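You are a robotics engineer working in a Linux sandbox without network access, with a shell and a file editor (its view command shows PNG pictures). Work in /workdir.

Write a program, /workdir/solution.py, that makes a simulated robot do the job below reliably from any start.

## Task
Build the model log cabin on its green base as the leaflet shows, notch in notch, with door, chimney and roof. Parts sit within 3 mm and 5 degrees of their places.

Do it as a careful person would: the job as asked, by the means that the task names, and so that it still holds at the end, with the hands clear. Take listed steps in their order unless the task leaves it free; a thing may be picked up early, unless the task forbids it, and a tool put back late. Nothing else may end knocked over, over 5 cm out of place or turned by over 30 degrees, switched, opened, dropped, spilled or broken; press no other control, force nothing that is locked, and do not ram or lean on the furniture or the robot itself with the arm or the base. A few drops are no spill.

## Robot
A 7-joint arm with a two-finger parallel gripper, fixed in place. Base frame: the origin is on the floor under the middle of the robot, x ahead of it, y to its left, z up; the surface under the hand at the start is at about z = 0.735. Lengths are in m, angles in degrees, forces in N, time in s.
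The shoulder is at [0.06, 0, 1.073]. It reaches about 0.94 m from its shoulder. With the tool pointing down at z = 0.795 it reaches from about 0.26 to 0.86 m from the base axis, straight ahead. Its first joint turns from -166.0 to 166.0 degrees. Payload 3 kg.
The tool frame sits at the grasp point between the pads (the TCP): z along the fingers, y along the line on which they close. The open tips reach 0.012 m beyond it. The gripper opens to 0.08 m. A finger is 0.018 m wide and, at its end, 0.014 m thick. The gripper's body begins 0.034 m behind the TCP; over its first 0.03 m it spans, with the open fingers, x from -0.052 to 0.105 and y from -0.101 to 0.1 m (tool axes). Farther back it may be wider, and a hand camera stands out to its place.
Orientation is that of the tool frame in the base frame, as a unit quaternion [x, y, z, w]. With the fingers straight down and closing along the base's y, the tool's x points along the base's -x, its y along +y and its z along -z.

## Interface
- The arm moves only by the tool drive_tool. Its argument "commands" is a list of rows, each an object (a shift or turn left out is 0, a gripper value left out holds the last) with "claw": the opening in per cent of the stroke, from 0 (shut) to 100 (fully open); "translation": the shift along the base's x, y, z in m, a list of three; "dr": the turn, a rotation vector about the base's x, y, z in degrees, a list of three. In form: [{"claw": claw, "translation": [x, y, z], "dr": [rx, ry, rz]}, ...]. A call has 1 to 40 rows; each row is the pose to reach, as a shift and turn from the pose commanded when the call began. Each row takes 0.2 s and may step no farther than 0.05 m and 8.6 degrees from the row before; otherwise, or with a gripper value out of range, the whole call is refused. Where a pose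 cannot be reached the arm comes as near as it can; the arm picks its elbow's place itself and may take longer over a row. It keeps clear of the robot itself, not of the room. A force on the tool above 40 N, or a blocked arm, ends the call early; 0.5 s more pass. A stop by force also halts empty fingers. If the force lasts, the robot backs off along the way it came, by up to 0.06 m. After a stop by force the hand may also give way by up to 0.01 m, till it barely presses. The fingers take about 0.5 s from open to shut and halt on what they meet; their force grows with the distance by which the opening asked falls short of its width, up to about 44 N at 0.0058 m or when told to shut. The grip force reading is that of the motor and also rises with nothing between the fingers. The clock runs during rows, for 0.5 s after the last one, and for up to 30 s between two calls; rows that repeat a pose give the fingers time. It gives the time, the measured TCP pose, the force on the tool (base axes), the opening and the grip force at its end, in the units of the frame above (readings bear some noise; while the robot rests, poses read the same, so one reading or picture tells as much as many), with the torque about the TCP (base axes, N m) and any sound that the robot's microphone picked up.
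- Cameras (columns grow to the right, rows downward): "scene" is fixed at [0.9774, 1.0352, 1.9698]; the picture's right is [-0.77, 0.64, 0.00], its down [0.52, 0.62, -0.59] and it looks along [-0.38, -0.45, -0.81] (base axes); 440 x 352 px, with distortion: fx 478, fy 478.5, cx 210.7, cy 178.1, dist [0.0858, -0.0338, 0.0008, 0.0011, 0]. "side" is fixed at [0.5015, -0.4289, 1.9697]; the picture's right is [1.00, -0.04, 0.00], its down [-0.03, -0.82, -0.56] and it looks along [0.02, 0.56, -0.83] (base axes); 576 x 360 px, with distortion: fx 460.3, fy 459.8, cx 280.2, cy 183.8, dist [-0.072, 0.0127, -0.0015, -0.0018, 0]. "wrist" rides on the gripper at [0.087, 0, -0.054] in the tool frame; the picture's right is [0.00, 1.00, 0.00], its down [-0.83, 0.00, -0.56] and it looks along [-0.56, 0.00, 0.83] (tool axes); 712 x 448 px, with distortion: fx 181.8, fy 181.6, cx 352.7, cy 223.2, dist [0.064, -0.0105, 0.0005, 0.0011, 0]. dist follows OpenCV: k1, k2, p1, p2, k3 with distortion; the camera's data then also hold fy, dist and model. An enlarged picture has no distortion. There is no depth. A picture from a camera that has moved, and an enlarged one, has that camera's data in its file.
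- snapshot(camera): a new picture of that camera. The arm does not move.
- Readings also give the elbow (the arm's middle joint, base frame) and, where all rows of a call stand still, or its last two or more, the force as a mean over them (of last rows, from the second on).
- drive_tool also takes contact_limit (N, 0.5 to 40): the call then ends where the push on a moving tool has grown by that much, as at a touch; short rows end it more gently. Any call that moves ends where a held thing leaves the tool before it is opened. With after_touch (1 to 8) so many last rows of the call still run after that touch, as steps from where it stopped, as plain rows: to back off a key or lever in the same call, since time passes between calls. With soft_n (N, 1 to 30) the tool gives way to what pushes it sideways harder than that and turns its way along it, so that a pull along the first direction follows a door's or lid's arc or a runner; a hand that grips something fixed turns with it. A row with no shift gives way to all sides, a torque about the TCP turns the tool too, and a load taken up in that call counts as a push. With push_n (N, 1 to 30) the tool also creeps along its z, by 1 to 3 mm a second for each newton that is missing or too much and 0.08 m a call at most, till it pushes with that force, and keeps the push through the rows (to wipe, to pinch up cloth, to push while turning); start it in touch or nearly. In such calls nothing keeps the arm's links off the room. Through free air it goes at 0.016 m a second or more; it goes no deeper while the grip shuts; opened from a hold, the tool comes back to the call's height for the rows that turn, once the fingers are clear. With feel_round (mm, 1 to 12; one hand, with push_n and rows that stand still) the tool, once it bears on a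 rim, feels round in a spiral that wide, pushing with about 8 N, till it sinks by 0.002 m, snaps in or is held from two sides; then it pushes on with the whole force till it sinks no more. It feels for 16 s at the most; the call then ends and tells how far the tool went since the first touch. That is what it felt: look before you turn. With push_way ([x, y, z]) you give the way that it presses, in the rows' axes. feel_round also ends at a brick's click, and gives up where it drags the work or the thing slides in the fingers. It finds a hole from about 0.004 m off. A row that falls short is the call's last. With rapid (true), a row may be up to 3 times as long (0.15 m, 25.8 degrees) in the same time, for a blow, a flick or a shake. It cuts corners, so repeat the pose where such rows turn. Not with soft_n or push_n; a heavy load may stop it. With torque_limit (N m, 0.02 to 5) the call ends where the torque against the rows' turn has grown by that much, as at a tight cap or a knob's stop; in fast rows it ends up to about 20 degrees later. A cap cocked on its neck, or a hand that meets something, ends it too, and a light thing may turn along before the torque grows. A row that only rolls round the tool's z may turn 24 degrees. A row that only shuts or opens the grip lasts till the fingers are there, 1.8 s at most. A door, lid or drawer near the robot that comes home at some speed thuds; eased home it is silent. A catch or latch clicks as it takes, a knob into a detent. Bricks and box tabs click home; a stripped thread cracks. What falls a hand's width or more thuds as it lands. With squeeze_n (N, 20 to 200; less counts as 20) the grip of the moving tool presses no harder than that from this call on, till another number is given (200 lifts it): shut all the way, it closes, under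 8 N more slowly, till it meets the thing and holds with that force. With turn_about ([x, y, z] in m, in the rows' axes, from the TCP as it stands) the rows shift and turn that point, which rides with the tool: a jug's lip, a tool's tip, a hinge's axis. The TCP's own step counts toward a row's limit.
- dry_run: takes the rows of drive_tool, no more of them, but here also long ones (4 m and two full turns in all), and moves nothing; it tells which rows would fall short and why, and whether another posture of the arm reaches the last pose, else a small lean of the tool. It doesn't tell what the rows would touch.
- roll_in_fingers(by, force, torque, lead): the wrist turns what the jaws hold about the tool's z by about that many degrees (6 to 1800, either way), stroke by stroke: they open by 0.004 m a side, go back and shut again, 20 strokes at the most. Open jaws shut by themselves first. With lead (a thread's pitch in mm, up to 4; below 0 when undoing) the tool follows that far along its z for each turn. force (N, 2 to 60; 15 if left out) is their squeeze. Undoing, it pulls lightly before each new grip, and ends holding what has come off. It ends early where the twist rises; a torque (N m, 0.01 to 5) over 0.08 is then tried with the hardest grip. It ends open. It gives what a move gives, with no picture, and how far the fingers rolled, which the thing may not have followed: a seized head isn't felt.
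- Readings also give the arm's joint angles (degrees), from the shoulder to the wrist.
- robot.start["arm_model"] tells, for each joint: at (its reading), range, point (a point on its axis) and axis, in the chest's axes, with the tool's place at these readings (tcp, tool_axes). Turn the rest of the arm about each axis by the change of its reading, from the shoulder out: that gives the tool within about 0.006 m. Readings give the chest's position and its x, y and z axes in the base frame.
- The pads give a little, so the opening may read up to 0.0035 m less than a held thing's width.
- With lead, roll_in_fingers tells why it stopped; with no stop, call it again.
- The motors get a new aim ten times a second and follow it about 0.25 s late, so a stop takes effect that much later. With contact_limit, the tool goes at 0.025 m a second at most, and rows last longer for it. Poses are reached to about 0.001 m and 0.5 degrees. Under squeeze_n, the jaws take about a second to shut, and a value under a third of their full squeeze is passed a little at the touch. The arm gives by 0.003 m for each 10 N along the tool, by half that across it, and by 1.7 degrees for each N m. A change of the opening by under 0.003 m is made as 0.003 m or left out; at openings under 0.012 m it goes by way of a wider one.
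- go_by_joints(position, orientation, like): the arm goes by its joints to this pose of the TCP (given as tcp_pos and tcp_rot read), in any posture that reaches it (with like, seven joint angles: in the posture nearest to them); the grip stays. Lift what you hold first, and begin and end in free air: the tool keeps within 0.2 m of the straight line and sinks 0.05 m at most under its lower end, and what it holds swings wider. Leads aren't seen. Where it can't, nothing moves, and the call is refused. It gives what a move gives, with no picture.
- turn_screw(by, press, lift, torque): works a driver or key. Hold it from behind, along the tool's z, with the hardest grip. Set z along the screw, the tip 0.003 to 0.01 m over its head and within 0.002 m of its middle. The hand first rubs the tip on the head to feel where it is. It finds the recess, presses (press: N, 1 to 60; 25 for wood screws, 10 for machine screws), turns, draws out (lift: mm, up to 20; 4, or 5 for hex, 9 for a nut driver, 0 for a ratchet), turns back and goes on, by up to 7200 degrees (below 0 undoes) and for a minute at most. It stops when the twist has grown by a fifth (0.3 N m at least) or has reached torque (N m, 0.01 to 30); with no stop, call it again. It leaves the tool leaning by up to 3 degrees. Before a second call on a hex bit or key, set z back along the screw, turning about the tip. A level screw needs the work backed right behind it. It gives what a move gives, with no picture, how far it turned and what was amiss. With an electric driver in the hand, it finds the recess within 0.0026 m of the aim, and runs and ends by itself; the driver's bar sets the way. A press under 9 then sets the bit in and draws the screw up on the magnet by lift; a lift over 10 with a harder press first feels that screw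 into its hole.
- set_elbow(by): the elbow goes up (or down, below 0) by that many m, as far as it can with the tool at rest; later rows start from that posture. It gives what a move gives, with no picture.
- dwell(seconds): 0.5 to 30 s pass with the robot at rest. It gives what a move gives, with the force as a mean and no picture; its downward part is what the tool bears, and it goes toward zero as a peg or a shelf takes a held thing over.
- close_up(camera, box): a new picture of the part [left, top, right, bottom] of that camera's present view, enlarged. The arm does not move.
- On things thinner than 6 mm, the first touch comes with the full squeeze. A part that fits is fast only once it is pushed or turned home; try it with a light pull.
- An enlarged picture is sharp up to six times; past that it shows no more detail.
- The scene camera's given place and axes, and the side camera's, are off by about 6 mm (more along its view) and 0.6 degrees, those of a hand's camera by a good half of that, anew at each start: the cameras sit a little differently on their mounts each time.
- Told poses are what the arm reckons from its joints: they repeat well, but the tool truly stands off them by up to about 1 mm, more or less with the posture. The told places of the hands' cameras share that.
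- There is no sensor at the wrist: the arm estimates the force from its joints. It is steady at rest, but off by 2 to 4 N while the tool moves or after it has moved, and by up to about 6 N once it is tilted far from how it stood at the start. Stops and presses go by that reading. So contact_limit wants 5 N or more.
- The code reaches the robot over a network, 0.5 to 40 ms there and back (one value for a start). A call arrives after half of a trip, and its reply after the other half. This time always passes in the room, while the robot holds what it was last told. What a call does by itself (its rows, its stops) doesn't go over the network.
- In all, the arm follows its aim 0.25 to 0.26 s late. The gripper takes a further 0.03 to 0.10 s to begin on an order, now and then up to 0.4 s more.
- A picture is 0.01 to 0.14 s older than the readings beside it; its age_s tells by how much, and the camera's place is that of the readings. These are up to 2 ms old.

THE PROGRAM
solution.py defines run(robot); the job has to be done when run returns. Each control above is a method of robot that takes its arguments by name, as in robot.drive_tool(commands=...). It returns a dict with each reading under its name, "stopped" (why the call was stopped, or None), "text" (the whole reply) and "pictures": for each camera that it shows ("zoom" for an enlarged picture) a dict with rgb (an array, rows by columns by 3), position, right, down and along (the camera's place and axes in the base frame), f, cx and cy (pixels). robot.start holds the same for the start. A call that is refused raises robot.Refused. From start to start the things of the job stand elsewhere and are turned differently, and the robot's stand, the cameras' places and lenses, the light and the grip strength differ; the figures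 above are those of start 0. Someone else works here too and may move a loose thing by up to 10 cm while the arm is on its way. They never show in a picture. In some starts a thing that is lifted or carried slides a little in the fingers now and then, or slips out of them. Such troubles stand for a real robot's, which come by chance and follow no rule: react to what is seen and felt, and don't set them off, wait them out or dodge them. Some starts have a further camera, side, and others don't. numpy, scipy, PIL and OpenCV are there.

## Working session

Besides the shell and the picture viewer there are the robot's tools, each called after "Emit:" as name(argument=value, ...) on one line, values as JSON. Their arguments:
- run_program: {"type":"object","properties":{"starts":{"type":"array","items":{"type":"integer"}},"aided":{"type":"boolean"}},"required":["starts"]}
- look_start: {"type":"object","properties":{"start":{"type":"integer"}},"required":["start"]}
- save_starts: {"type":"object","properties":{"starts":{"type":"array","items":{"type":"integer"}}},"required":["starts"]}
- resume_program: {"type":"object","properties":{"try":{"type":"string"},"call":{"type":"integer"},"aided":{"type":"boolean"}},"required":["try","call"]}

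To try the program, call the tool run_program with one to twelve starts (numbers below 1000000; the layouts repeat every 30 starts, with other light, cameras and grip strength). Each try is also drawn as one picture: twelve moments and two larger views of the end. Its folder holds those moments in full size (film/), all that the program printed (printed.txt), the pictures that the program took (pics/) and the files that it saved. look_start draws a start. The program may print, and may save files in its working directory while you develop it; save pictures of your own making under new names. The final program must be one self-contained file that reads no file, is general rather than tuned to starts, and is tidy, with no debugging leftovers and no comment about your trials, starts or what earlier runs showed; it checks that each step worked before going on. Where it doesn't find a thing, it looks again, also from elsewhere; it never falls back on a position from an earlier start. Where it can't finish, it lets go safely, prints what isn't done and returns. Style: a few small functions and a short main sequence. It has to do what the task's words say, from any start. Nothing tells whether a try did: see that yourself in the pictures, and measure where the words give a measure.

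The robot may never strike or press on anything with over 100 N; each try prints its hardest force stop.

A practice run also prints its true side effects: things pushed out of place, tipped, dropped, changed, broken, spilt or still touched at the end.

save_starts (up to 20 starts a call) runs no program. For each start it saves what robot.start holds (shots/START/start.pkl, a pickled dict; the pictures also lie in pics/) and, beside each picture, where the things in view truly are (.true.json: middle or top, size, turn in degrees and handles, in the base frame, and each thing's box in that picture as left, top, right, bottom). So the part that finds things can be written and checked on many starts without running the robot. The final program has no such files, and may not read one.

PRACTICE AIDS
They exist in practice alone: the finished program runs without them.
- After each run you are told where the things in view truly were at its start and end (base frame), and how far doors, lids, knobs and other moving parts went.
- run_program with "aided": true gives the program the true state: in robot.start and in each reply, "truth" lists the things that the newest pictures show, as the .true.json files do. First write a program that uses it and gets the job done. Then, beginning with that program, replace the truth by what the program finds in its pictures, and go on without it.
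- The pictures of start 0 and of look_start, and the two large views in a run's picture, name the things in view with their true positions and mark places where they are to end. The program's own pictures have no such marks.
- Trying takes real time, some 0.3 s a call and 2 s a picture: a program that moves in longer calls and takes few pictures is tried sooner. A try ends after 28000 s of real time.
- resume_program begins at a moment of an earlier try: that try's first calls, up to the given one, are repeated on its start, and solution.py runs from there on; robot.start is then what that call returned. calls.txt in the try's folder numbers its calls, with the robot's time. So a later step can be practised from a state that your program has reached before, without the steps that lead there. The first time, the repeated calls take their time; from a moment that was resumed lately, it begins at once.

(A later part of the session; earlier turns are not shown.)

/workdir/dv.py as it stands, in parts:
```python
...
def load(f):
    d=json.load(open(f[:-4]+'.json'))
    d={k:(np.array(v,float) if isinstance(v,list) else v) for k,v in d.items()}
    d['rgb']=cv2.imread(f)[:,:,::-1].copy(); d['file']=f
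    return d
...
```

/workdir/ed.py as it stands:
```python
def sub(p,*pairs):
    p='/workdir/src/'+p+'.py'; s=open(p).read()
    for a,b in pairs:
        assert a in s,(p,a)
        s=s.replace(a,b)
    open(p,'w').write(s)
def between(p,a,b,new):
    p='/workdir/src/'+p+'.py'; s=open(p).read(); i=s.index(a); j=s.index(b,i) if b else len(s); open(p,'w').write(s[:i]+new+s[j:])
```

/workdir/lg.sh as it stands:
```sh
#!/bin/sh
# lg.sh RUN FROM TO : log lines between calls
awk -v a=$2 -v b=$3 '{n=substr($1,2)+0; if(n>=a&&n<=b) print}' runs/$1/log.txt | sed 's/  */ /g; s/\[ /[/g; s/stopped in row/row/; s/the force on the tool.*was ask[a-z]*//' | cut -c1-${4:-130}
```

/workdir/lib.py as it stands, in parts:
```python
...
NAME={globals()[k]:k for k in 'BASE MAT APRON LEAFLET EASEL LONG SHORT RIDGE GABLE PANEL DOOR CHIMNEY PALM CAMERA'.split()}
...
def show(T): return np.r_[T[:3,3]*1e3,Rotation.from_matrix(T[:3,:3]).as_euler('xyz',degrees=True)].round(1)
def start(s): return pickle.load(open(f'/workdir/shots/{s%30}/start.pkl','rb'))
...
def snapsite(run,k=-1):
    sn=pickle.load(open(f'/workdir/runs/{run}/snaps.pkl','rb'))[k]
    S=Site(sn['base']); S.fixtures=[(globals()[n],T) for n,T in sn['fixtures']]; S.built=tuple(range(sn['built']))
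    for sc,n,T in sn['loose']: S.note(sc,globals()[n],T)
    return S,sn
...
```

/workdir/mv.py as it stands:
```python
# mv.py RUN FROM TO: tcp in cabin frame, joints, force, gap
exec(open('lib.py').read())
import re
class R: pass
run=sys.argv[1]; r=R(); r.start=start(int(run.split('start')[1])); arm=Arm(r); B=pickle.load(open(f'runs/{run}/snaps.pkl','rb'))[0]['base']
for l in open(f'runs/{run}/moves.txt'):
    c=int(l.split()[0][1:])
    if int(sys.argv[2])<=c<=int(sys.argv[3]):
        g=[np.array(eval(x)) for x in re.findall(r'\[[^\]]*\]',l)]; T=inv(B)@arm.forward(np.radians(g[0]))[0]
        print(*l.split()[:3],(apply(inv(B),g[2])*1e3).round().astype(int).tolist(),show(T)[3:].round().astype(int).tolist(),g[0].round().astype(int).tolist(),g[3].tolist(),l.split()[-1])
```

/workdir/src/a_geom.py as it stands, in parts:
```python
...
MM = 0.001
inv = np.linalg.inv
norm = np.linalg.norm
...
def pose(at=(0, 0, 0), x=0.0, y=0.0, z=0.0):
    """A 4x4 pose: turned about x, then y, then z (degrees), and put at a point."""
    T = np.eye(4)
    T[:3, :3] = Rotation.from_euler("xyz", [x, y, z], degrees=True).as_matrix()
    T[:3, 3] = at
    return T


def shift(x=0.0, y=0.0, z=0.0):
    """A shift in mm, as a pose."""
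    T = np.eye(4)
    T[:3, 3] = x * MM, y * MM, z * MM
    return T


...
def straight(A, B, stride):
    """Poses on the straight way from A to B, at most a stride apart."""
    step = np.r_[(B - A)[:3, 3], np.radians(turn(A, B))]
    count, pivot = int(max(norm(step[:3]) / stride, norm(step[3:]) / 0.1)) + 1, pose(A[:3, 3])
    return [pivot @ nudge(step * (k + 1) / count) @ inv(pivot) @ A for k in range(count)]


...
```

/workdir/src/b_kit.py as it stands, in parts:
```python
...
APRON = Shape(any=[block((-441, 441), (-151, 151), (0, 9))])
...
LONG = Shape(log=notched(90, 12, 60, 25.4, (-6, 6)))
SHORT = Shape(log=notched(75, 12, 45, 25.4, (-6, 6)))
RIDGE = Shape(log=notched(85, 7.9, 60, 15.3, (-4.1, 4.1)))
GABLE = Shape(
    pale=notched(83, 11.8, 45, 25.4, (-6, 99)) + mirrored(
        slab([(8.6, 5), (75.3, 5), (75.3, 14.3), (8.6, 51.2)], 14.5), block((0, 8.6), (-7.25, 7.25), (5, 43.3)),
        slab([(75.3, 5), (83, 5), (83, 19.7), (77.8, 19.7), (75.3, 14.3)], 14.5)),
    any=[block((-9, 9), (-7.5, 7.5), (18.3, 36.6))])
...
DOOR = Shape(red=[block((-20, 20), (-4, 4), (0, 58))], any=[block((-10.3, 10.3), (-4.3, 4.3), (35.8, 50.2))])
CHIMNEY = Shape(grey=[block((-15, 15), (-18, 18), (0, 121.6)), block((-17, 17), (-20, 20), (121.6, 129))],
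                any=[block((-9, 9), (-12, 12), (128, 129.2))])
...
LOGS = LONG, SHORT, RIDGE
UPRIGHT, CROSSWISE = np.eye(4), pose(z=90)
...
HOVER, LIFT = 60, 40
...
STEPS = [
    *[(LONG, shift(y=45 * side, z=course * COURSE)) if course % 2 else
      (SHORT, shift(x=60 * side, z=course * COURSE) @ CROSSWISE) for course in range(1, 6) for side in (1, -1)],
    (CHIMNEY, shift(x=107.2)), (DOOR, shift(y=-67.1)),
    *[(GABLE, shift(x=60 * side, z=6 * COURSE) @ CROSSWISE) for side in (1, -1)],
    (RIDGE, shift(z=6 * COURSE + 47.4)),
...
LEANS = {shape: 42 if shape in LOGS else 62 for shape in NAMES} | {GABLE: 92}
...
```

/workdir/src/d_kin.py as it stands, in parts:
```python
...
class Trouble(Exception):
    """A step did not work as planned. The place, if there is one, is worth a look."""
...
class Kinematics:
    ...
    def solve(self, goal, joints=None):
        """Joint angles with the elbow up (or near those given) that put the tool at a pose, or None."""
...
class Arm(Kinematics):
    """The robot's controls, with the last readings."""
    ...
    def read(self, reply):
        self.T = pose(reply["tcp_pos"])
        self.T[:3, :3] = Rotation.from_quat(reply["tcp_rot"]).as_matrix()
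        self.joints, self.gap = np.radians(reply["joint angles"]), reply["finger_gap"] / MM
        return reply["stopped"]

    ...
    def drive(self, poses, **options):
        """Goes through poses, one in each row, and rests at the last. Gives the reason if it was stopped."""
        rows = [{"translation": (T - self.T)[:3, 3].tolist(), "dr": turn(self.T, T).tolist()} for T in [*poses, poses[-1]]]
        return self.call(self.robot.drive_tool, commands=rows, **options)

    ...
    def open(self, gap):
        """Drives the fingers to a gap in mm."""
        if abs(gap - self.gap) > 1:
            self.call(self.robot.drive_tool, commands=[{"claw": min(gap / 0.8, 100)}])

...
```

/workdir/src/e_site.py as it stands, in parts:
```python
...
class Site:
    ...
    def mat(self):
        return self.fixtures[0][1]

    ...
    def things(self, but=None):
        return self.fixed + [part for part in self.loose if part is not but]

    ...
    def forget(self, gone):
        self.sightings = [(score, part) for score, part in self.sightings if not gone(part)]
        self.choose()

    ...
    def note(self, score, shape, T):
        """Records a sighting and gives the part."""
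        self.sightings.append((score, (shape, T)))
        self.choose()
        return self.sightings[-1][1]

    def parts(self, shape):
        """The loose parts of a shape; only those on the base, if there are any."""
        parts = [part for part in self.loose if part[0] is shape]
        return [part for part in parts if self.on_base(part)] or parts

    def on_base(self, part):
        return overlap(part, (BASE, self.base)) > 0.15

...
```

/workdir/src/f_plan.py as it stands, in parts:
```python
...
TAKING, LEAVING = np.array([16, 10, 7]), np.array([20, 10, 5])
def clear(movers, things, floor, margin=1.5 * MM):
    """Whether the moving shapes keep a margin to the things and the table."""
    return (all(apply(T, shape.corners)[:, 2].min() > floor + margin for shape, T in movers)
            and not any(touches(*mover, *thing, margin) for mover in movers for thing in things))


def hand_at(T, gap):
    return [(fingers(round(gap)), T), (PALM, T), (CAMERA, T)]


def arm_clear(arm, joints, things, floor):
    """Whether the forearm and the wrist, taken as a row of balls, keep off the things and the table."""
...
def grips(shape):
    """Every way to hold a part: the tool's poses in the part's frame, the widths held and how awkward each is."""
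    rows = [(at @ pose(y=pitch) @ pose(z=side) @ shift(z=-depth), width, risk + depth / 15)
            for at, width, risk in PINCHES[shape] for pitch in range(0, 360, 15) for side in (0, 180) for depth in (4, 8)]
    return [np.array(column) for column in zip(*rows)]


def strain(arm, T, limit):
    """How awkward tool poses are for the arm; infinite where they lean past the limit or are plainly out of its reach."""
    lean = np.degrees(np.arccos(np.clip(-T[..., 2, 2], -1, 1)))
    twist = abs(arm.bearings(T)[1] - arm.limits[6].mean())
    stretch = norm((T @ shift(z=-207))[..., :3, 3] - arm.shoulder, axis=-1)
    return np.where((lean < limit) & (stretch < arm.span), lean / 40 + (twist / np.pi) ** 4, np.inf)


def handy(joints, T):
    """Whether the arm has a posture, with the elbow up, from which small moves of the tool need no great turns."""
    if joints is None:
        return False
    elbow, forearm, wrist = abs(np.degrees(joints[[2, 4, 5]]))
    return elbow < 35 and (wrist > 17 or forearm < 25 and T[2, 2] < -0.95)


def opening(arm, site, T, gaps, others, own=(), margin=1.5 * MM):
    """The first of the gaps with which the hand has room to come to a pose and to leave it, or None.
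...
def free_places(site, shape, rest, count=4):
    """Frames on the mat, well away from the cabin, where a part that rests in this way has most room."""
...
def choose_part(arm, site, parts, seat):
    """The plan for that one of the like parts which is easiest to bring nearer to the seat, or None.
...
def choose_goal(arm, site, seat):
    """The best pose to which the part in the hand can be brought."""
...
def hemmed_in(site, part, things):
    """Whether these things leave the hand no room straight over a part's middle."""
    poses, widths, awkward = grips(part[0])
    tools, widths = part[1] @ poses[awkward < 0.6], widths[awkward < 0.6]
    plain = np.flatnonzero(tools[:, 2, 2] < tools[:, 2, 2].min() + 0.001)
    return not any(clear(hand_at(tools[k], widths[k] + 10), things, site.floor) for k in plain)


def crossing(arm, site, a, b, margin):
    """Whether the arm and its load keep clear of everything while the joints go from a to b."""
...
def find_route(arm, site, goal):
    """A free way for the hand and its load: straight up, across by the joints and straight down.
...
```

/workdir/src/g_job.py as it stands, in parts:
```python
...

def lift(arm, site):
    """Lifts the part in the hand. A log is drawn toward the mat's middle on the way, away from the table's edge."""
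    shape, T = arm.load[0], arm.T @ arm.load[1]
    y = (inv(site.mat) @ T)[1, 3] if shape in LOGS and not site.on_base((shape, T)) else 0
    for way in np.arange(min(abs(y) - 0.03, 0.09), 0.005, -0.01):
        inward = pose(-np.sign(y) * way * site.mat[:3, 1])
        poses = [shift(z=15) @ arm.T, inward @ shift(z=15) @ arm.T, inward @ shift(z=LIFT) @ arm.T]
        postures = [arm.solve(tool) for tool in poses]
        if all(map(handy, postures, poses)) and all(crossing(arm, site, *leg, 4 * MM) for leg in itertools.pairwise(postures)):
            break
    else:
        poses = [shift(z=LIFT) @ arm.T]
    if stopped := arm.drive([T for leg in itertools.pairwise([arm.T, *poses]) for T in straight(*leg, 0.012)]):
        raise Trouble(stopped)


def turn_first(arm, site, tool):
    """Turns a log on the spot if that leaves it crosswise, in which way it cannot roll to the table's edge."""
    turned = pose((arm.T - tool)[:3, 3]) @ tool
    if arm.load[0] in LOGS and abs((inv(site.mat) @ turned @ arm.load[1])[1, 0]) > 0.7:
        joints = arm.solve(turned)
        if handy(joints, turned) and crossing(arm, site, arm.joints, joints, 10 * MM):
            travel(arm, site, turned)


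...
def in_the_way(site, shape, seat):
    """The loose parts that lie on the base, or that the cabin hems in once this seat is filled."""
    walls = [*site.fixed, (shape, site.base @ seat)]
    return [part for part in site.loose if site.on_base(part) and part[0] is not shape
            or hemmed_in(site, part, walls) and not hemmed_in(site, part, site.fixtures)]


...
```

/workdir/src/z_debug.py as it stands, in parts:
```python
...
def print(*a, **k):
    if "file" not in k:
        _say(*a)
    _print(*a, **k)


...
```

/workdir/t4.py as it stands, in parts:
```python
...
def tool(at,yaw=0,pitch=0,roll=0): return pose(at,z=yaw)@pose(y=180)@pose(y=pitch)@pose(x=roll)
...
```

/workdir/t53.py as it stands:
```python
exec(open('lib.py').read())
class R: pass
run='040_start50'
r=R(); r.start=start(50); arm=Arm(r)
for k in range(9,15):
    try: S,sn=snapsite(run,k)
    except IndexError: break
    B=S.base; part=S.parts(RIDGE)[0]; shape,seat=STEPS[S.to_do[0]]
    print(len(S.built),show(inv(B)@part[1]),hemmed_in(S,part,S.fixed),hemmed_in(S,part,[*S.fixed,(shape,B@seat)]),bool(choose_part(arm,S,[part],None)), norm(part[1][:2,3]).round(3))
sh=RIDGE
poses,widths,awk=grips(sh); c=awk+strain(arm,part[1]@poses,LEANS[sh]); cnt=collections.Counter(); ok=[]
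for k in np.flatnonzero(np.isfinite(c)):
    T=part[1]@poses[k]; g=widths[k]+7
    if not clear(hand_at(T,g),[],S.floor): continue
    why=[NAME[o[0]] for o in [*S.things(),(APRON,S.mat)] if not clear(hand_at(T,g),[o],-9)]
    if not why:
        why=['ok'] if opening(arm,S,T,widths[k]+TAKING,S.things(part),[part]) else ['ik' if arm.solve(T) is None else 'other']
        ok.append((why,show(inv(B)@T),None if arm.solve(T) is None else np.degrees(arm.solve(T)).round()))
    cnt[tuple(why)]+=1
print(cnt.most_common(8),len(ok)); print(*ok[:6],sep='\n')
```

View /workdir/runs/047_start70/film.png

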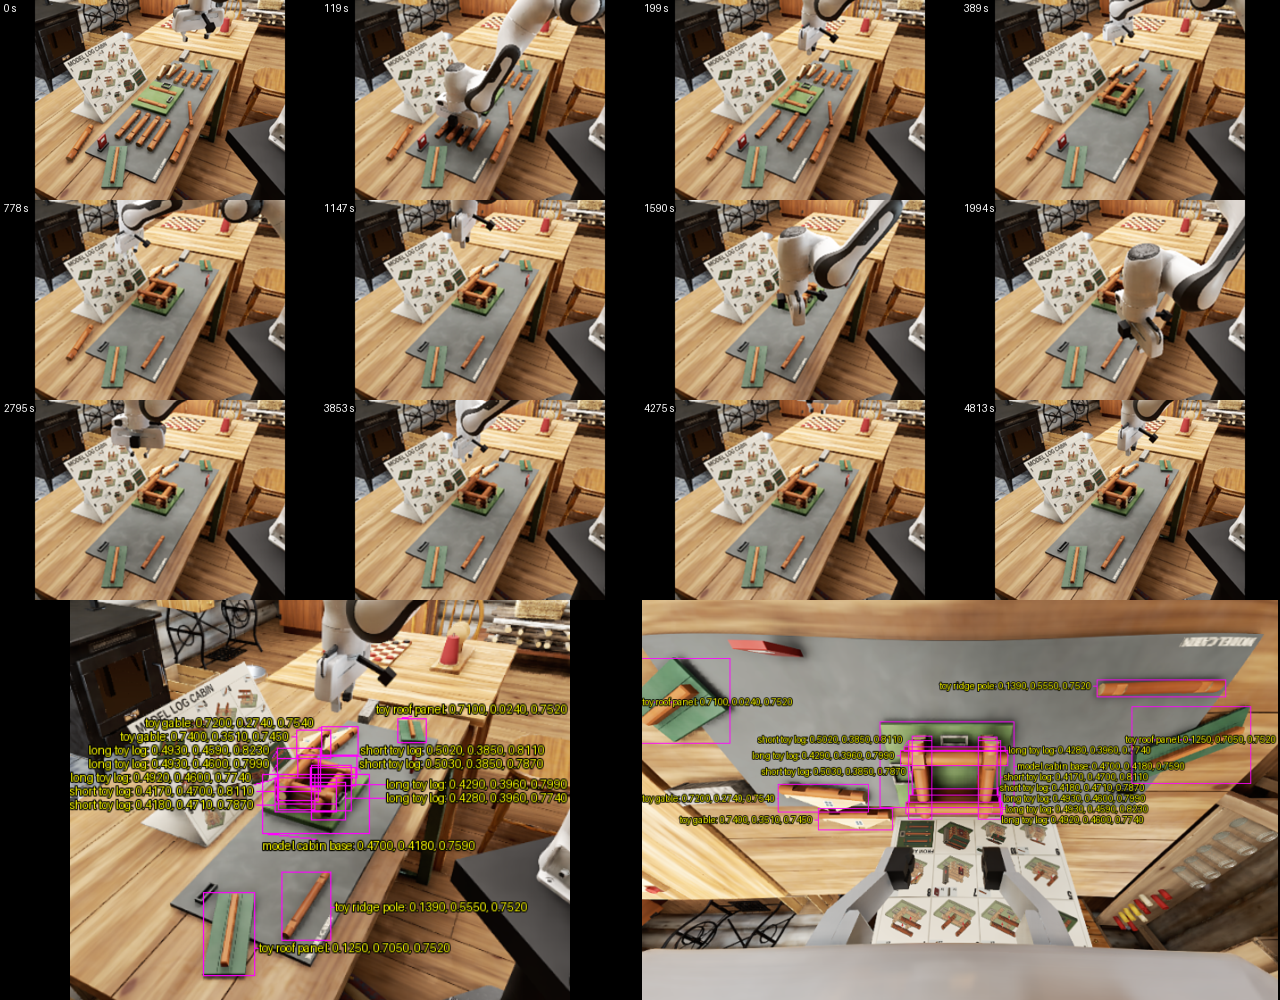

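```bash
cd /workdir && ./lg.sh 047_start70 320 420 | head -50
```

```text
c320 ! drive_tool row 10: the held thing left the tool; the commanded pose is [-0.1, 0.0, -0.9] 0.0202 []
c320 Trying again: the long log slipped out of the fingers
c364 base 0.48 [-0.2 0.2 -0.2 0. 0. 0. ] [0.2 -0.1 -0.5 -0. 0. 0.1] pic96
c364 shows short log 0.52 [59.9 0.2 49. 0. -0. 90. ] pic96
c364 shows short log 0.5 [-60.1 0.2 49. 0. -0. 90. ] pic96
c369 sight long log 0.72 [-394.9 150. -15.2 47. -0.1 13.8] pic97
c373 sight long log 0.74 [-395.5 150. -15.1 45.2 -0.1 13.7] pic98
c377 sight door 0.81 [-380. 52.7 -18.6 0.3 0. 0. ] pic99
c377 take door 0.37 [-380. 52.4 33.4 180. 0.3 -90. ] [-0. -0. 52. 180. 0. -90.] 
c382 load door 0.63 [-380. 53.4 22.1 1.6 -0.7 -0.2] [0.3 0.3 -0.6 1. -1.4 0.1] pic100
c388 load door 0.73 [244.1 -179.1 6. -0.1 -0.5 0.2] [-0.3 -0.1 0.6 0.1 0.4 -0.1] pic101
c391 down door 0 [243.7 -178.8 -17.3 0.1 0.3 -0.3] [0.2 -0.7 -0.7 -0.3 -0.1 0.1] 
c391 down door 0 [243.7 -178.8 -17.3 0.1 0.3 -0.3] [0.2 -0.7 -0.7 -0.3 -0.1 0.1] 
c394 seated door 0.82 [243.3 -179.1 -18.2 0.6 0. 0.1] [0. -0.5 -0.2 0.6 0. 0.3] pic102
c394 Trying again: no long log can be gripped
```

```bash
cd /workdir && sed -i "s/^run=.*/run=sys.argv[1]/; s/start(50)/start(int(run.split('start')[1]))/; s/range(9,15)/range(0,15)/" t53.py && python t53.py 047_start77 2>&1 | cut -c1-220
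```

```text
0 [  11.4 -160.3   -9.9  -11.9   -0.7    0.1] False False True 0.368
1 [  11.5 -160.6  -10.2  -11.9   -0.7    0.2] False False True 0.368
2 [  11.6 -160.2   -9.4  -11.9   -0.7    0.3] False False True 0.368
3 [  10.9 -160.5  -10.1  -11.9   -0.7    0.1] False False True 0.368
4 [  11.3 -160.2   -9.8  -11.9   -0.7    0.2] False False True 0.368
5 [  11.4 -159.9   -9.8  -11.9   -0.7    0.1] False False True 0.368
6 [  11.6 -160.4  -10.1  -11.9   -0.7    0.2] False False False 0.368
7 [  11.7 -160.3   -9.8  -11.9   -0.7    0.3] False False False 0.368
8 [  11.4 -160.4  -10.2  -11.9   -0.7    0.1] False False False 0.368
9 [  11.2 -160.7   -9.6  -11.9   -0.7    0.2] False True False 0.368
10 [  11.7 -160.5   -9.9  -11.9   -0.7    0.2] True True False 0.368
11 [  11.5 -160.4  -10.3  -11.9   -0.7    0.2] True True False 0.368
12 [  11.2 -160.6  -10.   -11.9   -0.7    0.1] True True False 0.368
13 [  11.8 -161.4   -9.8  -11.6   -0.2    0. ] True True False 0.368
14 [  11.6 -160.3   -9.9  -11.6   -0.2   -0.1] True True False 0.368
[(('BASE', 'MAT', 'LONG', 'SHORT', 'LONG', 'SHORT', 'LONG', 'DOOR', 'GABLE', 'APRON'), 159), (('MAT', 'SHORT', 'GABLE', 'APRON'), 116), (('BASE', 'MAT', 'LONG', 'SHORT', 'LONG', 'SHORT', 'LONG', 'GABLE', 'APRON'), 91), (
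```

```bash
cd /workdir && cat > t60.py <<'E'
exec(open('lib.py').read())
class R: pass
run=sys.argv[1]; r=R(); r.start=start(int(run.split('start')[1])); arm=Arm(r)
for k in map(int,sys.argv[2:]):
    S,sn=snapsite(run,k); B=S.base; part=S.parts(RIDGE)[0]
    print(k,[(NAME[a],show(inv(B)@b)[[0,1,2,5]].round().tolist()) for a,b in S.loose])
    pl=free_places(S,RIDGE,UPRIGHT); print([show(inv(B)@p)[[0,1,5]].tolist() for p in pl])
    poses,widths,awk=grips(RIDGE); c=awk+strain(arm,part[1]@poses,LEANS[RIDGE]); cnt=collections.Counter(); ok=[]
    for j in np.flatnonzero(np.isfinite(c)):
        T=part[1]@poses[j]; g=widths[j]+7
        if not clear(hand_at(T,g),[*S.things(),(APRON,S.mat)],S.floor): continue
        q=arm.solve(T); o=S.things(part)
        why='ok' if opening(arm,S,T,widths[j]+TAKING,o,[part]) else 'ik' if q is None else 'handy' if not handy(q,T) else 'armclear' if not arm_clear(arm,q,o,S.floor) else 'other'
        cnt[why]+=1
        if why=='armclear': cnt[tuple(NAME[x[0]] for x in o if not arm_clear(arm,q,[x],-9))]+=1
    print(cnt)
E
python t60.py 047_start77 5 6 9 | cut -c1-600
```

```text
5 [('LONG', [-228.0, 30.0, -6.0, -0.0]), ('GABLE', [252.0, 80.0, -6.0, -0.0]), ('LONG', [-228.0, -169.0, -5.0, 0.0]), ('LONG', [-228.0, 80.0, -6.0, -0.0]), ('DOOR', [-380.0, 49.0, -18.0, 0.0]), ('SHORT', [252.0, -120.0, -5.0, 0.0]), ('GABLE', [252.0, 30.0, -6.0, -0.0]), ('CHIMNEY', [414.0, 30.0, -17.0, 70.0]), ('PANEL', [-436.0, -134.0, -14.0, 90.0]), ('PANEL', [404.0, -92.0, -12.0, 90.0]), ('SHORT', [251.0, -92.0, -7.0, 180.0]), ('RIDGE', [11.0, -160.0, -10.0, 0.0])]
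[[-254.9, -78.2, -0.1], [-357.7, -85.3, 89.9], [249.6, -29.1, -0.1], [-234.7, -18.1, -0.1]]
Counter({'other': 10, 'ok': 4, 'handy': 4})
6 [('GABLE', [252.0, 80.0, -6.0, 0.0]), ('LONG', [-228.0, -170.0, -5.0, 0.0]), ('LONG', [-228.0, 80.0, -6.0, -0.0]), ('DOOR', [-380.0, 48.0, -18.0, 0.0]), ('SHORT', [252.0, -120.0, -5.0, 0.0]), ('GABLE', [252.0, 30.0, -6.0, 0.0]), ('CHIMNEY', [413.0, 31.0, -17.0, 70.0]), ('PANEL', [-436.0, -135.0, -14.0, 90.0]), ('PANEL', [404.0, -92.0, -12.0, 90.0]), ('SHORT', [251.0, -92.0, -7.0, 180.0]), ('RIDGE', [12.0, -160.0, -10.0, 0.0])]
[[-255.0, -29.1, -0.0], [-255.0, -89.1, -0.0], [-315.5, -9.0, -0.0], [-357.7, -86.4, 90.0]]
Counter({'other': 10, 'handy': 2})
9 [('GABLE', [252.0, 80.0, -6.0, 0.0]), ('LONG', [-228.0, 79.0, -6.0, -0.0]), ('DOOR', [-380.0, 48.0, -17.0, 0.0]), ('GABLE', [252.0, 30.0, -6.0, -0.0]), ('CHIMNEY', [413.0, 30.0, -17.0, 70.0]), ('PANEL', [-436.0, -136.0, -14.0, 90.0]), ('PANEL', [404.0, -93.0, -12.0, 90.0]), ('RIDGE', [11.0, -161.0, -10.0, 0.0])]
[[-288.0, -97.3, 90.0], [-228.0, -97.3, 90.0], [-245.2, -139.4, -0.0], [-255.3, -29.3, -0.0]]
Counter({'other': 4, 'handy': 2})
```

```bash
cd /workdir && python - <<'E'
from ed import *
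between('f_plan','def hemmed_in','def crossing','''def hemmed_in(part, walls):
    """Whether these walls leave the hand little room straight over a part's middle."""
    poses, widths, awkward = grips(part[0])
    tools, widths = part[1] @ poses[awkward < 0.6], widths[awkward < 0.6]
    plain = np.flatnonzero(tools[:, 2, 2] < min(tools[:, 2, 2].min() + 0.001, -0.9))
    return len(plain) > 0 and not any(clear(hand_at(tools[k], widths[k] + 10), walls, 0, 12 * MM) for k in plain)


''')
between('g_job','def in_the_way','def neighbours','''def in_the_way(site, shape, seat):
    """The loose parts that lie on the base, or that the cabin hems in once this seat is filled."""
    walls = [*site.seated, (shape, site.base @ seat)]
    return [part for part in site.loose if site.on_base(part) and part[0] is not shape or hemmed_in(part, walls)]


''')
E
(python t29.py $(seq 0 14) > tmp/t29a.txt 2>&1 &) ; (python t29.py $(seq 15 29) > tmp/t29b.txt 2>&1 &); grep -n "Trying\|TOPP" runs/047_start88/log.txt
```

```text
25:c70 Trying again: the gable is not where it was
28:c120 Trying again: the long log is not where it was
82:c227 TOPPLED 4 1
111:c278 Trying again: a gable has moved
225:c504 Trying again: there is no free way
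231:c513 Trying again: there is no free way
237:c518 Trying again: there is no free way
243:c523 Trying again: there is no free way
253:c553 Trying again: the ridge pole does not stay put
```

```bash
cd /workdir && ./lg.sh 047_start88 490 560 110 | grep -v shows; python mv.py 047_start88 497 530
```

```text
c493 load gable 0.64 [-227.6 -87.4 104.9 -29.5 89.8 60. ] [-0.4 0. 0.3 -0. 0.4 0.1] pic128
c497 base 0.5 [0.3 1.2 -0.2 -0. 0. 0.1] [0.3 -0.3 -0.2 -0. 0. 0.2] pic129
c497 load gable 0.71 [-59.4 2.4 97.7 0.3 0.1 -90.1] [-1.2 -0.5 0.5 0.2 0.1 -0. ] pic129
c500 down gable 0 [-59.7 0.9 74.3 -0.1 0.2 -90.1] [0.8 -0. -0.3 -0.2 -0.2 0.1] 
c500 down gable 0 [-59.7 0.9 74.3 -0.1 0.2 -90.1] [0.8 -0. -0.3 -0.2 -0.2 0.1] 
c503 base 0.56 [-0.1 1.3 -0. -0. 0. 0. ] [-0.4 0.1 0.2 -0. 0. -0. ] pic130
c503 seated gable 0.8 [-60.2 1.4 72.9 0. 0.1 -90.2] [-0.1 -0.2 -0.9 0. 0.1 -0.3] pic130
c504 Trying again: there is no free way
c512 base 0.54 [0.6 -0.3 0.9 -0. 0. 0. ] [0.6 -1.6 0.9 -0. -0. 0. ] pic132
c513 Trying again: there is no free way
c518 base 0.54 [0.4 -0.1 0.7 -0. 0. 0.1] [-0.2 0.2 -0.2 -0. -0. 0. ] pic134
c518 Trying again: there is no free way
c523 base 0.52 [0.4 -0.3 0.7 -0. 0. 0. ] [-0. -0.2 0.1 -0. -0. -0. ] pic136
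c523 Trying again: there is no free way
c528 base 0.53 [0.1 -0. 0.7 -0. 0. 0. ] [-0.3 0.3 -0. -0. 0. -0. ] pic138
c546 sight ridge pole 0.73 [29.4 -241.5 -19.2 0.1 0.1 -1.1] pic146
c548 sight ridge pole 0.74 [29.3 -241.5 -19.1 -2. -0.1 -1.1] pic147
c551 sight ridge pole 0.74 [29.3 -241.5 -19. 1.4 -0.1 -1.1] pic148
c553 sight ridge pole 0.74 [29.1 -241.5 -19.1 -0.7 -0.1 -1.1] pic149
c553 Trying again: the ridge pole does not stay put
c498 drive 1046.0 [-59, 3, 134] [180, -45, -90] [78, 46, -35, 84, 22, 103, -8] [2.1, -0.9, 0.0] 0.0139
c499 drive 1047.5 [-60, 4, 115] [180, -44, -89] [77, 47, -34, 85, 22, 100, -8] [1.5, 0.2, -0.1] 0.0139
c500 drive 1048.8 [-60, 3, 110] [180, -44, -90] [77, 47, -34, 86, 23, 100, -8] [2.2, -0.5, 0.0] 0.0139
c501 drive 1049.7 [-60, 3, 110] [180, -44, -90] [77, 47, -34, 86, 23, 100, -8] [2.2, -0.6, 0.6] 0.034
c502 drive 1050.8 [-60, 45, 153] [180, -44, -90] [72, 52, -32, 70, 23, 110, -6] [0.9, -0.7, 0.8] 0.034
c504 drive 1052.3 [-60, 45, 153] [180, -44, -90] [72, 52, -32, 70, 23, 110, -6] [0.9, -0.6, 0.7] 0.0309
c505 drive 1053.8 [-60, 45, 153] [180, -44, -90] [72, 52, -32, 70, 23, 110, -6] [0.8, -0.7, 0.7] 0.0309
c506 drive 1054.7 [-60, 45, 153] [180, -44, -90] [72, 52, -32, 70, 23, 110, -6] [0.9, -0.8, 0.8] 0.0389
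c507 drive 1055.8 [-59, 87, 196] [180, -44, -90] [62, 63, -28, 39, 25, 126, -1] [1.6, -1.3, 0.9] 0.0389
c508 go_by 1057.7 [-21, 102, 226] [176, -23, -92] [58, 36, -15, 77, 13, 91, -1] [2.2, -0.8, -0.1] 0.0389
c509 go_by 1059.5 [-60, 45, 260] [180, 0, -82] [52, 9, 0, 114, 0, 57, 0] [0.8, 0.4, 0.3] 0.0389
c511 go_by 1062.5 [0, -59, 260] [-180, 0, -90] [49, -9, -1, 136, 0, 53, 2] [1.3, 1.2, 0.7] 0.0389
c513 drive 1064.5 [0, -59, 260] [-180, 0, -90] [49, -9, -1, 136, 0, 53, 2] [0.4, 0.6, 0.0] 0.0309
c514 drive 1065.8 [0, -59, 260] [-180, 0, -90] [49, -9, -1, 136, 0, 53, 2] [0.4, 0.7, -0.1] 0.0309
c515 drive 1066.7 [0, -59, 260] [-180, 0, -88] [49, -9, -2, 136, 0, 53, 0] [0.3, 0.4, 0.4] 0.0309
c517 drive 1068.6 [1, -60, 262] [-180, 0, -90] [48, -9, -1, 136, 0, 53, 2] [-0.2, 1.0, -0.7] 0.0309
c519 drive 1070.9 [1, -60, 262] [-180, 0, -90] [48, -9, -1, 136, 0, 53, 2] [-0.2, 0.8, -0.8] 0.0309
c520 drive 1071.8 [1, -60, 260] [180, 0, -88] [49, -9, -1, 136, 0, 53, 0] [0.2, 1.5, 1.1] 0.0309
c522 drive 1073.7 [0, -60, 261] [-180, 0, -90] [48, -9, -1, 136, 0, 52, 2] [0.7, 0.5, -0.7] 0.0309
c524 drive 1076.0 [0, -60, 261] [-180, 0, -90] [48, -9, -1, 136, 0, 52, 2] [0.7, 0.3, -0.6] 0.0309
c525 drive 1076.9 [0, -60, 260] [180, 0, -88] [49, -9, -1, 136, 0, 52, 0] [0.6, 0.0, 0.8] 0.0309
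c527 drive 1078.7 [1, -60, 261] [-180, 0, -90] [48, -9, -1, 136, 0, 53, 3] [0.3, 0.6, 0.2] 0.0309
c529 go_by 1081.3 [-161, -14, 318] [-180, 0, -106] [54, 0, 10, 117, 0, 63, 35] [0.2, -0.6, 0.0] 0.0309
c530 go_by 1083.5 [-340, -38, 370] [180, 0, -120] [78, 10, 4, 97, 0, 73, 66] [-0.2, 0.8, -0.3] 0.0309
```

```bash
cd /workdir && ./lg.sh 047_start88 553 580 130 | grep -v shows; python mv.py 047_start88 543 572; cat > t61.py <<'E'
exec(open('lib.py').read())
class R: pass
run=sys.argv[1]; r=R(); r.start=start(int(run.split('start')[1])); arm=Arm(r)
S,sn=snapsite(run,14); B=S.base; part=S.parts(RIDGE)[0]; arm.T,arm.joints,arm.gap=sn['T'],sn['joints'],sn['gap']
print(show(inv(B)@part[1]),norm(part[1][:2,3]))
for sb in range(5):
    S.setbacks=sb; plan=choose_part(arm,S,[part],STEPS[14][1]); print(show(inv(B)@plan.tool),plan.cost,plan.gap,np.degrees(arm.solve(plan.tool)).round(),np.degrees(arm.solve(plan.tool@shift(z=-HOVER))).round() if arm.solve(plan.tool@shift(z=-HOVER)) is not None else None)
    H=plan.tool@shift(z=-HOVER); q=arm.solve(H)
    if q is not None:
      for dz in range(0,200,20):
        T=pose((0,0,dz/1e3))@H; q=arm.solve(T,q)
        if q is None: print(dz,'ik');break
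        print(dz,[NAME[o[0]] for o in S.things() if not clear(hand_at(T,plan.gap),[o],-9,3*MM)],arm_clear(arm,q,S.things(),S.floor),end='; ')
    print()
    break
E
python t61.py 047_start88
```

```text
c553 sight ridge pole 0.74 [29.1 -241.5 -19.1 -0.7 -0.1 -1.1] pic149
c553 Trying again: the ridge pole does not stay put
c561 base 0.55 [0.2 -0.3 1.1 -0. 0. 0. ] [0.1 -0.2 0.4 -0. 0. 0. ] pic151
c565 sight ridge pole 0.71 [29.5 -241.5 -18.9 1.9 -0. -1.1] pic152
c567 sight ridge pole 0.76 [28.8 -241.6 -19.2 -0.7 0. -1. ] pic153
c569 sight ridge pole 0.7 [29.2 -241.9 -19. 1.2 -0. -1.1] pic154
c571 sight ridge pole 0.75 [29.3 -241.5 -19.1 1.9 -0.1 -1.1] pic155
c571 take ridge pole 1.15 [29.3 -241. -11.1 176.9 -0.1 -1.1] [0. 0.7 8. 175. 0. 0. ] 
c576 load ridge pole 0.71 [29.9 -201.4 21. -2.1 0. -1.1] [0.7 -0.2 0.3 -4.2 0. -0. ] pic156
c580 base 0.63 [0.3 0.5 -0. -0. 0. 0. ] [0.2 0.8 -1.1 -0. 0. -0. ] pic157
c580 load ridge pole 0.72 [0.4 0.4 147.7 4.2 -0.3 0.3] [0.2 0.1 0.2 4.3 0.2 0.1] pic157
c544 go_by 1104.9 [9, -235, 173] [175, 0, -1] [47, -29, 0, 169, 0, 45, -86] [-0.4, -0.1, 0.8] 0.0309
c545 drive 1106.7 [9, -235, 49] [176, 0, -1] [47, 0, 0, 170, 0, 14, -86] [0.7, -0.1, -0.5] 0.0309
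c547 drive 1107.7 [9, -235, 49] [176, 0, -1] [47, 0, 0, 170, 0, 14, -86] [0.6, 0.0, -0.6] 0.025
c549 drive 1108.9 [9, -235, 49] [176, 0, -1] [47, 0, 0, 170, 0, 14, -86] [0.5, -0.2, -0.6] 0.0309
c550 go_by 1109.8 [29, -239, 49] [178, 0, -1] [45, -1, -2, 172, -1, 10, -90] [-0.5, 0.1, -0.2] 0.0309
c552 go_by 1110.9 [9, -236, 48] [176, 0, -1] [46, 0, 0, 171, 0, 13, -87] [0.0, 0.1, 0.1] 0.0309
c554 drive 1112.3 [10, -236, 49] [176, 0, -1] [46, 0, 0, 171, 0, 13, -87] [0.0, 0.3, 0.1] 0.0309
c555 drive 1113.2 [10, -236, 49] [176, 0, -1] [46, 0, 0, 171, 0, 13, -87] [0.0, 0.3, -0.1] 0.0389
c556 drive 1114.5 [9, -233, 109] [176, 0, -1] [46, -16, 0, 171, 0, 28, -87] [1.5, -0.1, 1.1] 0.0389
c557 drive 1115.9 [9, -234, 172] [176, 0, -1] [46, -29, 0, 169, 0, 44, -87] [0.0, 0.0, 0.4] 0.0389
c558 go_by 1118.7 [9, -237, 260] [180, 0, -88] [46, -44, 1, 165, 1, 59, 0] [0.1, 0.2, -0.4] 0.0389
c560 go_by 1121.3 [0, -60, 260] [180, 0, -90] [44, -9, 3, 136, 1, 53, 2] [-0.3, 0.3, 0.4] 0.0389
c562 drive 1123.0 [0, -60, 261] [180, 0, -90] [44, -9, 3, 136, 1, 53, 2] [-0.3, -0.1, 0.7] 0.0309
c563 go_by 1125.0 [47, -130, 133] [180, 0, -46] [44, -5, -3, 155, -1, 30, -48] [0.0, 0.9, -0.1] 0.0309
c564 go_by 1126.9 [66, -242, 49] [180, 0, -1] [42, 0, -7, 173, -2, 8, -97] [1.0, 1.7, 0.3] 0.0309
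c566 go_by 1128.2 [29, -238, 49] [177, 0, -1] [46, 0, -3, 172, 0, 12, -91] [0.8, 1.0, 0.8] 0.0309
c568 go_by 1129.5 [67, -241, 49] [180, 0, -1] [42, 0, -6, 173, 0, 8, -98] [0.7, 0.7, -0.1] 0.0309
c570 go_by 1130.7 [29, -237, 49] [176, 0, -1] [46, 0, -2, 171, 0, 13, -90] [0.2, 0.0, 0.5] 0.0309
c572 drive 1131.8 [30, -240, 24] [176, 0, -1] [45, 7, -2, 170, 1, 7, -92] [0.8, 0.0, 1.5] 0.0309
[  28.7 -242.3  -18.     3.9   -1.2   -1.5] 0.3414290324648637
[  28.6 -242.2  -10.   178.9   -1.2   -1.5] 0.7056952026293641 31 [ 48.  17.  -5. 169.  -3.  -5. -87.] [ 42.  -1.   0. 173.  -8.   9. -84.]
0 [] True; 20 ik
```

```bash
cd /workdir && sleep 200; cat tmp/t29a.txt tmp/t29b.txt | cut -c1-130; cat >> t61.py <<'E'
for lean in (0,3,6,9):
    T=B@shift(29,-242,104)@pose(x=180-lean); q=arm.solve(T); print(lean,norm(((T@shift(z=-207))[:3,3]-arm.shoulder)[:2]).round(3),None if q is None else np.degrees(q).round())
print(np.degrees(arm.limits[3]))
E
python t61.py 047_start88 | tail -5
```

```text
== 0 17s
== 1 12s
  LONG [ -68.5 -226.3  -15.   -88.     0.  -177. ] lean 8 35 w23.0 c1.9 t45   1s
== 2 10s
== 3 9s
== 4 13s
== 5 10s
== 6 11s
== 7 11s
  !!! room 1 no grip [  12.1 -159.8  -10.1    0.     0.     0. ]
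== 8 11s
== 9 16s
== 10 14s
== 11 17s
== 12 14s
  PANEL [-458.8  -52.3  -16.     0.    -5.5  -18. ] lean 6 8 w12 c1.0 t21   3s
== 13 16s
== 14 16s
  SHORT [241.2 -58.   -6.    0.    0.   -1. ] lean 0 0 w17.3 c3.5 t0   1s
== 15 15s
== 16 14s
== 17 10s
== 18 10s
== 19 12s
== 20 13s
== 21 11s
== 22 12s
  LONG [-330.2  205.1  -15.1  -84.     0.    19. ] lean 6 30 w23.0 c2.4 t60   2s
== 23 12s
  LONG [-247.4  120.9  -15.     0.     0.   178. ] lean 0 0 w17.3 c3.5 t0   1s
== 24 16s
== 25 12s
== 26 12s
== 27 12s
== 28 14s
== 29 26s
0 0.295 None
3 0.306 None
6 0.317 [ 43. -15.   0. 171.  -0.  30. -92.]
9 0.328 [ 43. -14.  -0. 169.  -1.  34. -91.]
[ 34.37746771 172.85408441]
```

```bash
cd /workdir && python - <<'E'
from ed import *
sub('f_plan',('walls, 0, 12 * MM)','walls, 0, 7 * MM)'),
('''    stretch = norm((T @ shift(z=-207))[..., :3, 3] - arm.shoulder, axis=-1)
    return np.where((lean < limit) & (stretch < arm.span), lean / 40 + (twist / np.pi) ** 4, np.inf)''',
'''    wrist = (T @ shift(z=-207))[..., :3, 3] - arm.shoulder
    cramp = np.maximum(0.335 - norm(wrist[..., :2], axis=-1), 0)
    return np.where((lean < limit) & (norm(wrist, axis=-1) < arm.span), lean / 40 + (twist / np.pi) ** 4 + 20 * cramp, np.inf)'''))
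between('g_job','def lift(','def turn_first','''def lift(arm, site):
    """Lifts the part in the hand. A log is first drawn toward the mat's middle line, away from the table's edge."""
    def way(across, inward):
        over = pose(site.mat[:3, :2] @ (across, -np.sign(y) * inward)) @ arm.T
        return [shift(z=15) @ arm.T, shift(z=15) @ over, shift(z=LIFT) @ over]

    def free(poses):
        postures = [arm.solve(tool) for tool in poses]
        return all(map(handy, postures, poses)) and all(crossing(arm, site, *leg, 4 * MM) for leg in itertools.pairwise(postures))

    shape, T = arm.load[0], arm.T @ arm.load[1]
    y = (inv(site.mat) @ T)[1, 3] if shape in LOGS and not site.on_base((shape, T)) else 0
    shifts = itertools.product(np.linspace(-0.16, 0.16, 9), np.arange(abs(y) - 0.03, 0.005, -0.015))
    ways = [way(*by) for by in sorted(shifts, key=lambda by: abs(by[0]) / 4 - by[1]) if abs(by[0]) < 3 * by[1]]
    poses = next(filter(free, ways), [shift(z=LIFT) @ arm.T])
    if stopped := arm.drive([T for leg in itertools.pairwise([arm.T, *poses]) for T in straight(*leg, 0.012)]):
        raise Trouble(stopped)


''')
E
cat > t62.py <<'E'
# fallen gables from the snaps of a run: plan the whole recovery offline
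exec(open('lib.py').read())
class R: pass
for run in sys.argv[1:]:
    r=R(); r.start=start(int(run.split('start')[1])); arm=Arm(r)
    n=len(pickle.load(open(f'runs/{run}/snaps.pkl','rb')))
    S,sn=snapsite(run,min(n-1,12)); B=S.base; S.built=tuple(range(12)); S.forget(lambda p:p[0] in (LONG,SHORT,DOOR,CHIMNEY))
    print('==',run,[(NAME[a],show(inv(B)@b).round().astype(int).tolist()) for a,b in S.loose if a is GABLE])
    lean=lambda T: round(np.degrees(np.arccos(-T[2,2])))
    for step in (12,13):
        shape,seat=STEPS[step]
        for n in range(4):
            t0=time.time(); plan=choose_part(arm,S,S.parts(shape),seat)
            if not plan: print('  no grip'); break
            S.forget(lambda p:p is plan.part); arm.load=shape,inv(plan.grip); arm.gap=plan.width-.6; arm.width=plan.width
            try: goal=choose_goal(arm,S,seat)
            except Trouble as e: print('  !!!',e); break
            arm.T=shift(z=LIFT)@plan.tool; arm.joints=arm.solve(arm.T)
            try: up,c,_=find_route(arm,S,shift(z=25)@goal@plan.grip); route=''
            except Trouble as e: route='NO ROUTE'
            direct=norm((goal-B@seat)[:3,3])<.02
            print('  ',show(inv(B)@plan.part[1])[:2],'grip',show(plan.grip).round().astype(int).tolist(),'w',plan.width,'lean',lean(plan.tool),lean(goal@plan.grip),'->',show(inv(B)@goal).round().astype(int).tolist(),route,f'c{plan.cost:.1f} {time.time()-t0:.0f}s')
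            if direct: break
            S.note(1,shape,goal)
        S.built+=(step,)
E
python t62.py 047_start69 047_start70 047_start72 047_start82 2>&1 | cut -c1-200 > tmp/a.txt & python t62.py 047_start83 047_start85 047_start87 047_start89 2>&1 | cut -c1-200; wait; cat tmp/a.txt
```

```text
== 047_start83 [('GABLE', [252, 55, -6, 94, 0, 180]), ('GABLE', [252, 116, -15, 94, 0, -178])]
   [252.1  54.8] grip [-80, 8, 4, -90, 0, -165] w 31.5 lean 16 75 -> [-230, -130, 65, 161, 90, -109]  c4.4 56s
   [-229.5 -130. ] grip [-38, 0, 28, 180, -30, 0] w 14.5 lean 60 30 -> [60, 0, 74, 0, 0, -90]  c3.2 1s
   [252.2 116.4] grip [-78, 11, 4, -90, 0, 180] w 31.5 lean 4 90 -> [-230, -130, 65, 161, 90, -109]  c5.0 55s
   [-229.5 -130. ] grip [-2, 0, 34, 180, -30, 0] w 14.5 lean 60 30 -> [-60, 0, 74, 0, 0, -90]  c2.7 0s
== 047_start85 [('GABLE', [253, 54, -7, 94, 0, 180]), ('GABLE', [254, 118, -16, 95, 0, -180])]
   [252.9  53.8] grip [-80, 8, 4, -90, 0, -165] w 31.5 lean 16 75 -> [243, -131, 65, 127, 90, -144]  c4.4 39s
   [ 242.6 -131.3] grip [-37, 0, 29, 180, 15, 180] w 14.5 lean 75 15 -> [60, 0, 74, 0, 0, 90]  c3.1 1s
   [253.6 117.5] grip [-78, 11, 4, 90, 0, 0] w 31.5 lean 5 90 -> [253, 31, 65, -53, 90, -144]  c5.2 58s
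   [253.3  31. ] grip [-54, 0, 23, 180, -90, 0] w 14.5 lean 0 0 -> [-268, 23, 65, -143, 90, -144]  c1.2 34s
   [-268.2   23.1] grip [-6, 0, 37, 180, 45, 180] w 14.5 lean 45 45 -> [-60, 0, 74, 0, 0, -90]  c3.7 1s
== 047_start87 [('GABLE', [252, 79, -6, -1, 0, 180]), ('GABLE', [254, 21, -5, 85, 1, -4])]
   [251.8  79.3] grip [36, 0, 29, 180, 0, 180] w 14.5 lean 1 0 -> [60, 0, 74, 0, 0, 90]  c0.9 2s
   [254.3  21.2] grip [13, 7, 20, -90, 0, 150] w 63.0 lean 32 60 -> [262, -89, 66, 24, -90, -114]  c4.0 23s
   [261.6 -89.3] grip [3, 0, 34, 180, -45, 180] w 14.5 lean 45 45 -> [-60, 0, 74, 0, 0, 90]  c3.2 1s
== 047_start89 [('GABLE', [252, 48, -7, 78, 0, -179]), ('GABLE', [288, 104, -6, 105, 2, 172])]
   [252.1  47.7] grip [-78, 8, 4, -90, 0, 180] w 31.5 lean 12 90 -> [243, -109, 65, -60, 90, -60]  c4.7 14s
   [ 243.  -109.2] grip [-23, 0, 30, 180, -45, 0] w 14.5 lean 45 45 -> [60, 0, 74, 0, 0, -90]  c2.9 1s
   [288.4 103.7] grip [80, 8, 4, -90, 0, 165] w 31.5 lean 23 75 -> [273, -28, 65, 60, -90, 120]  c4.6 10s
   [273. -28.] grip [3, 0, 34, 180, -45, 180] w 14.5 lean 45 45 -> [-60, 0, 74, 0, 0, 90]  c2.6 1s
Still running in the background as job /tmp/bash_jobs.1000/a930155c43e9 (pid 13204).
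```

```bash
cd /workdir && sleep 120; cat tmp/a.txt; ps aux | grep t62 | head -3
```

```text
== 047_start69 [('GABLE', [253, 51, -6, 95, 0, 180]), ('GABLE', [254, 112, -15, 96, 0, 180])]
   [252.8  51.2] grip [-78, 8, 4, 90, 0, 0] w 31.5 lean 5 90 -> [253, -91, 65, -38, 90, -128]  c4.7 66s
   [252.6 -91.3] grip [-54, 0, 23, 180, -90, 0] w 14.5 lean 0 0 -> [-339, 33, 65, -128, 90, -128]  c1.2 42s
   [-338.8   33. ] grip [-37, 0, 29, 180, -15, 0] w 14.5 lean 75 15 -> [60, 0, 74, 0, 0, -90]  c3.1 1s
  no grip
== 047_start70 [('GABLE', [291, 54, -5, 95, 1, 173]), ('GABLE', [253, 122, -14, 95, 0, 180])]
   [290.7  54.4] grip [-80, 8, 4, -90, 0, -165] w 31.5 lean 15 75 -> [253, -132, 66, 176, 90, -94]  c4.4 42s
   [ 252.6 -131.8] grip [-38, 0, 28, 180, 30, 180] w 14.5 lean 60 30 -> [60, 0, 74, 0, 0, -90]  c3.4 2s
   [252.7 122.4] grip [-78, 11, 4, -90, 0, 180] w 31.5 lean 5 90 -> [253, -92, 66, -4, 90, -94]  c5.2 62s
   [252.7 -92.4] grip [-54, 0, 23, 180, -90, 0] w 14.5 lean 0 0 -> [384, 30, 66, 86, 90, -94]  c1.4 43s
   [383.6  30.1] grip [-48, 0, 27, 180, 30, 180] w 14.5 lean 60 30 -> [-60, 0, 74, 0, 0, -90]  c3.5 2s
== 047_start72 [('GABLE', [252, 54, -6, 96, 0, -180]), ('GABLE', [251, 117, -14, 96, 0, -179])]
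   [252.2  53.7] grip [76, 8, 4, -90, 0, -165] w 31.5 lean 16 16 -> [-258, -8, -6, 96, 0, -180]  c2.9 58s
   [-258.    -7.6] grip [6, 11, 20, -90, 0, -165] w 63.0 lean 16 16 -> [-258, -8, -6, 96, 0, -180]  c4.5 43s
   [-258.    -7.6] grip [6, 11, 20, -90, 0, -165] w 63.0 lean 16 16 -> [-258, -8, -6, 96, 0, -180]  c4.5 43s
   [-258.    -7.6] grip [6, 11, 20, -90, 0, -165] w 63.0 lean 16 16 -> [-258, -8, -6, 96, 0, -180]  c4.5 42s
   [-258.    -7.6] grip [6, 11, 20, -90, 0, -165] w 63.0 lean 16 16 -> [-258, -8, -6, 96, 0, -180]  c4.5 39s
   [-258.    -7.6] grip [6, 11, 20, -90, 0, -165] w 63.0 lean 16 16 -> [-258, -8, -6, 96, 0, -180]  c4.5 37s
   [-258.    -7.6] grip [6, 11, 20, -90, 0, -165] w 63.0 lean 16 16 -> [-258, -8, -6, 96, 0, -180]  c4.5 38s
   [-258.    -7.6] grip [6, 11, 20, -90, 0, -165] w 63.0 lean 16 16 -> [-258, -8, -6, 96, 0, -180]  c4.5 38s
== 047_start82 [('GABLE', [252, 55, -6, 95, 0, 180]), ('GABLE', [252, 116, -14, 95, 0, 179])]
   [252.3  54.8] grip [-80, 8, 4, -90, 0, -165] w 31.5 lean 16 75 -> [231, -131, 65, -126, 90, -36]  c4.5 11s
   [ 231.3 -131.1] grip [-39, 0, 28, 180, 45, 180] w 14.5 lean 45 45 -> [60, 0, 74, 0, 0, -90]  c3.4 1s
   [252.3 116.4] grip [-78, 11, 4, 90, 0, 0] w 31.5 lean 5 90 -> [272, -41, 65, 54, 90, -36]  c5.2 24s
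   [271.7 -40.6] grip [-54, 0, 23, 180, -90, 0] w 14.5 lean 0 0 -> [263, 31, 65, -36, 90, -36]  c1.2 22s
   [262.6  31.2] grip [-3, 0, 34, 180, -45, 0] w 14.5 lean 45 45 -> [-60, 0, 74, 0, 0, -90]  c2.5 1s
agent    13237  0.0  0.0   4320  2664 ?        S    05:36   0:00 grep t62
```

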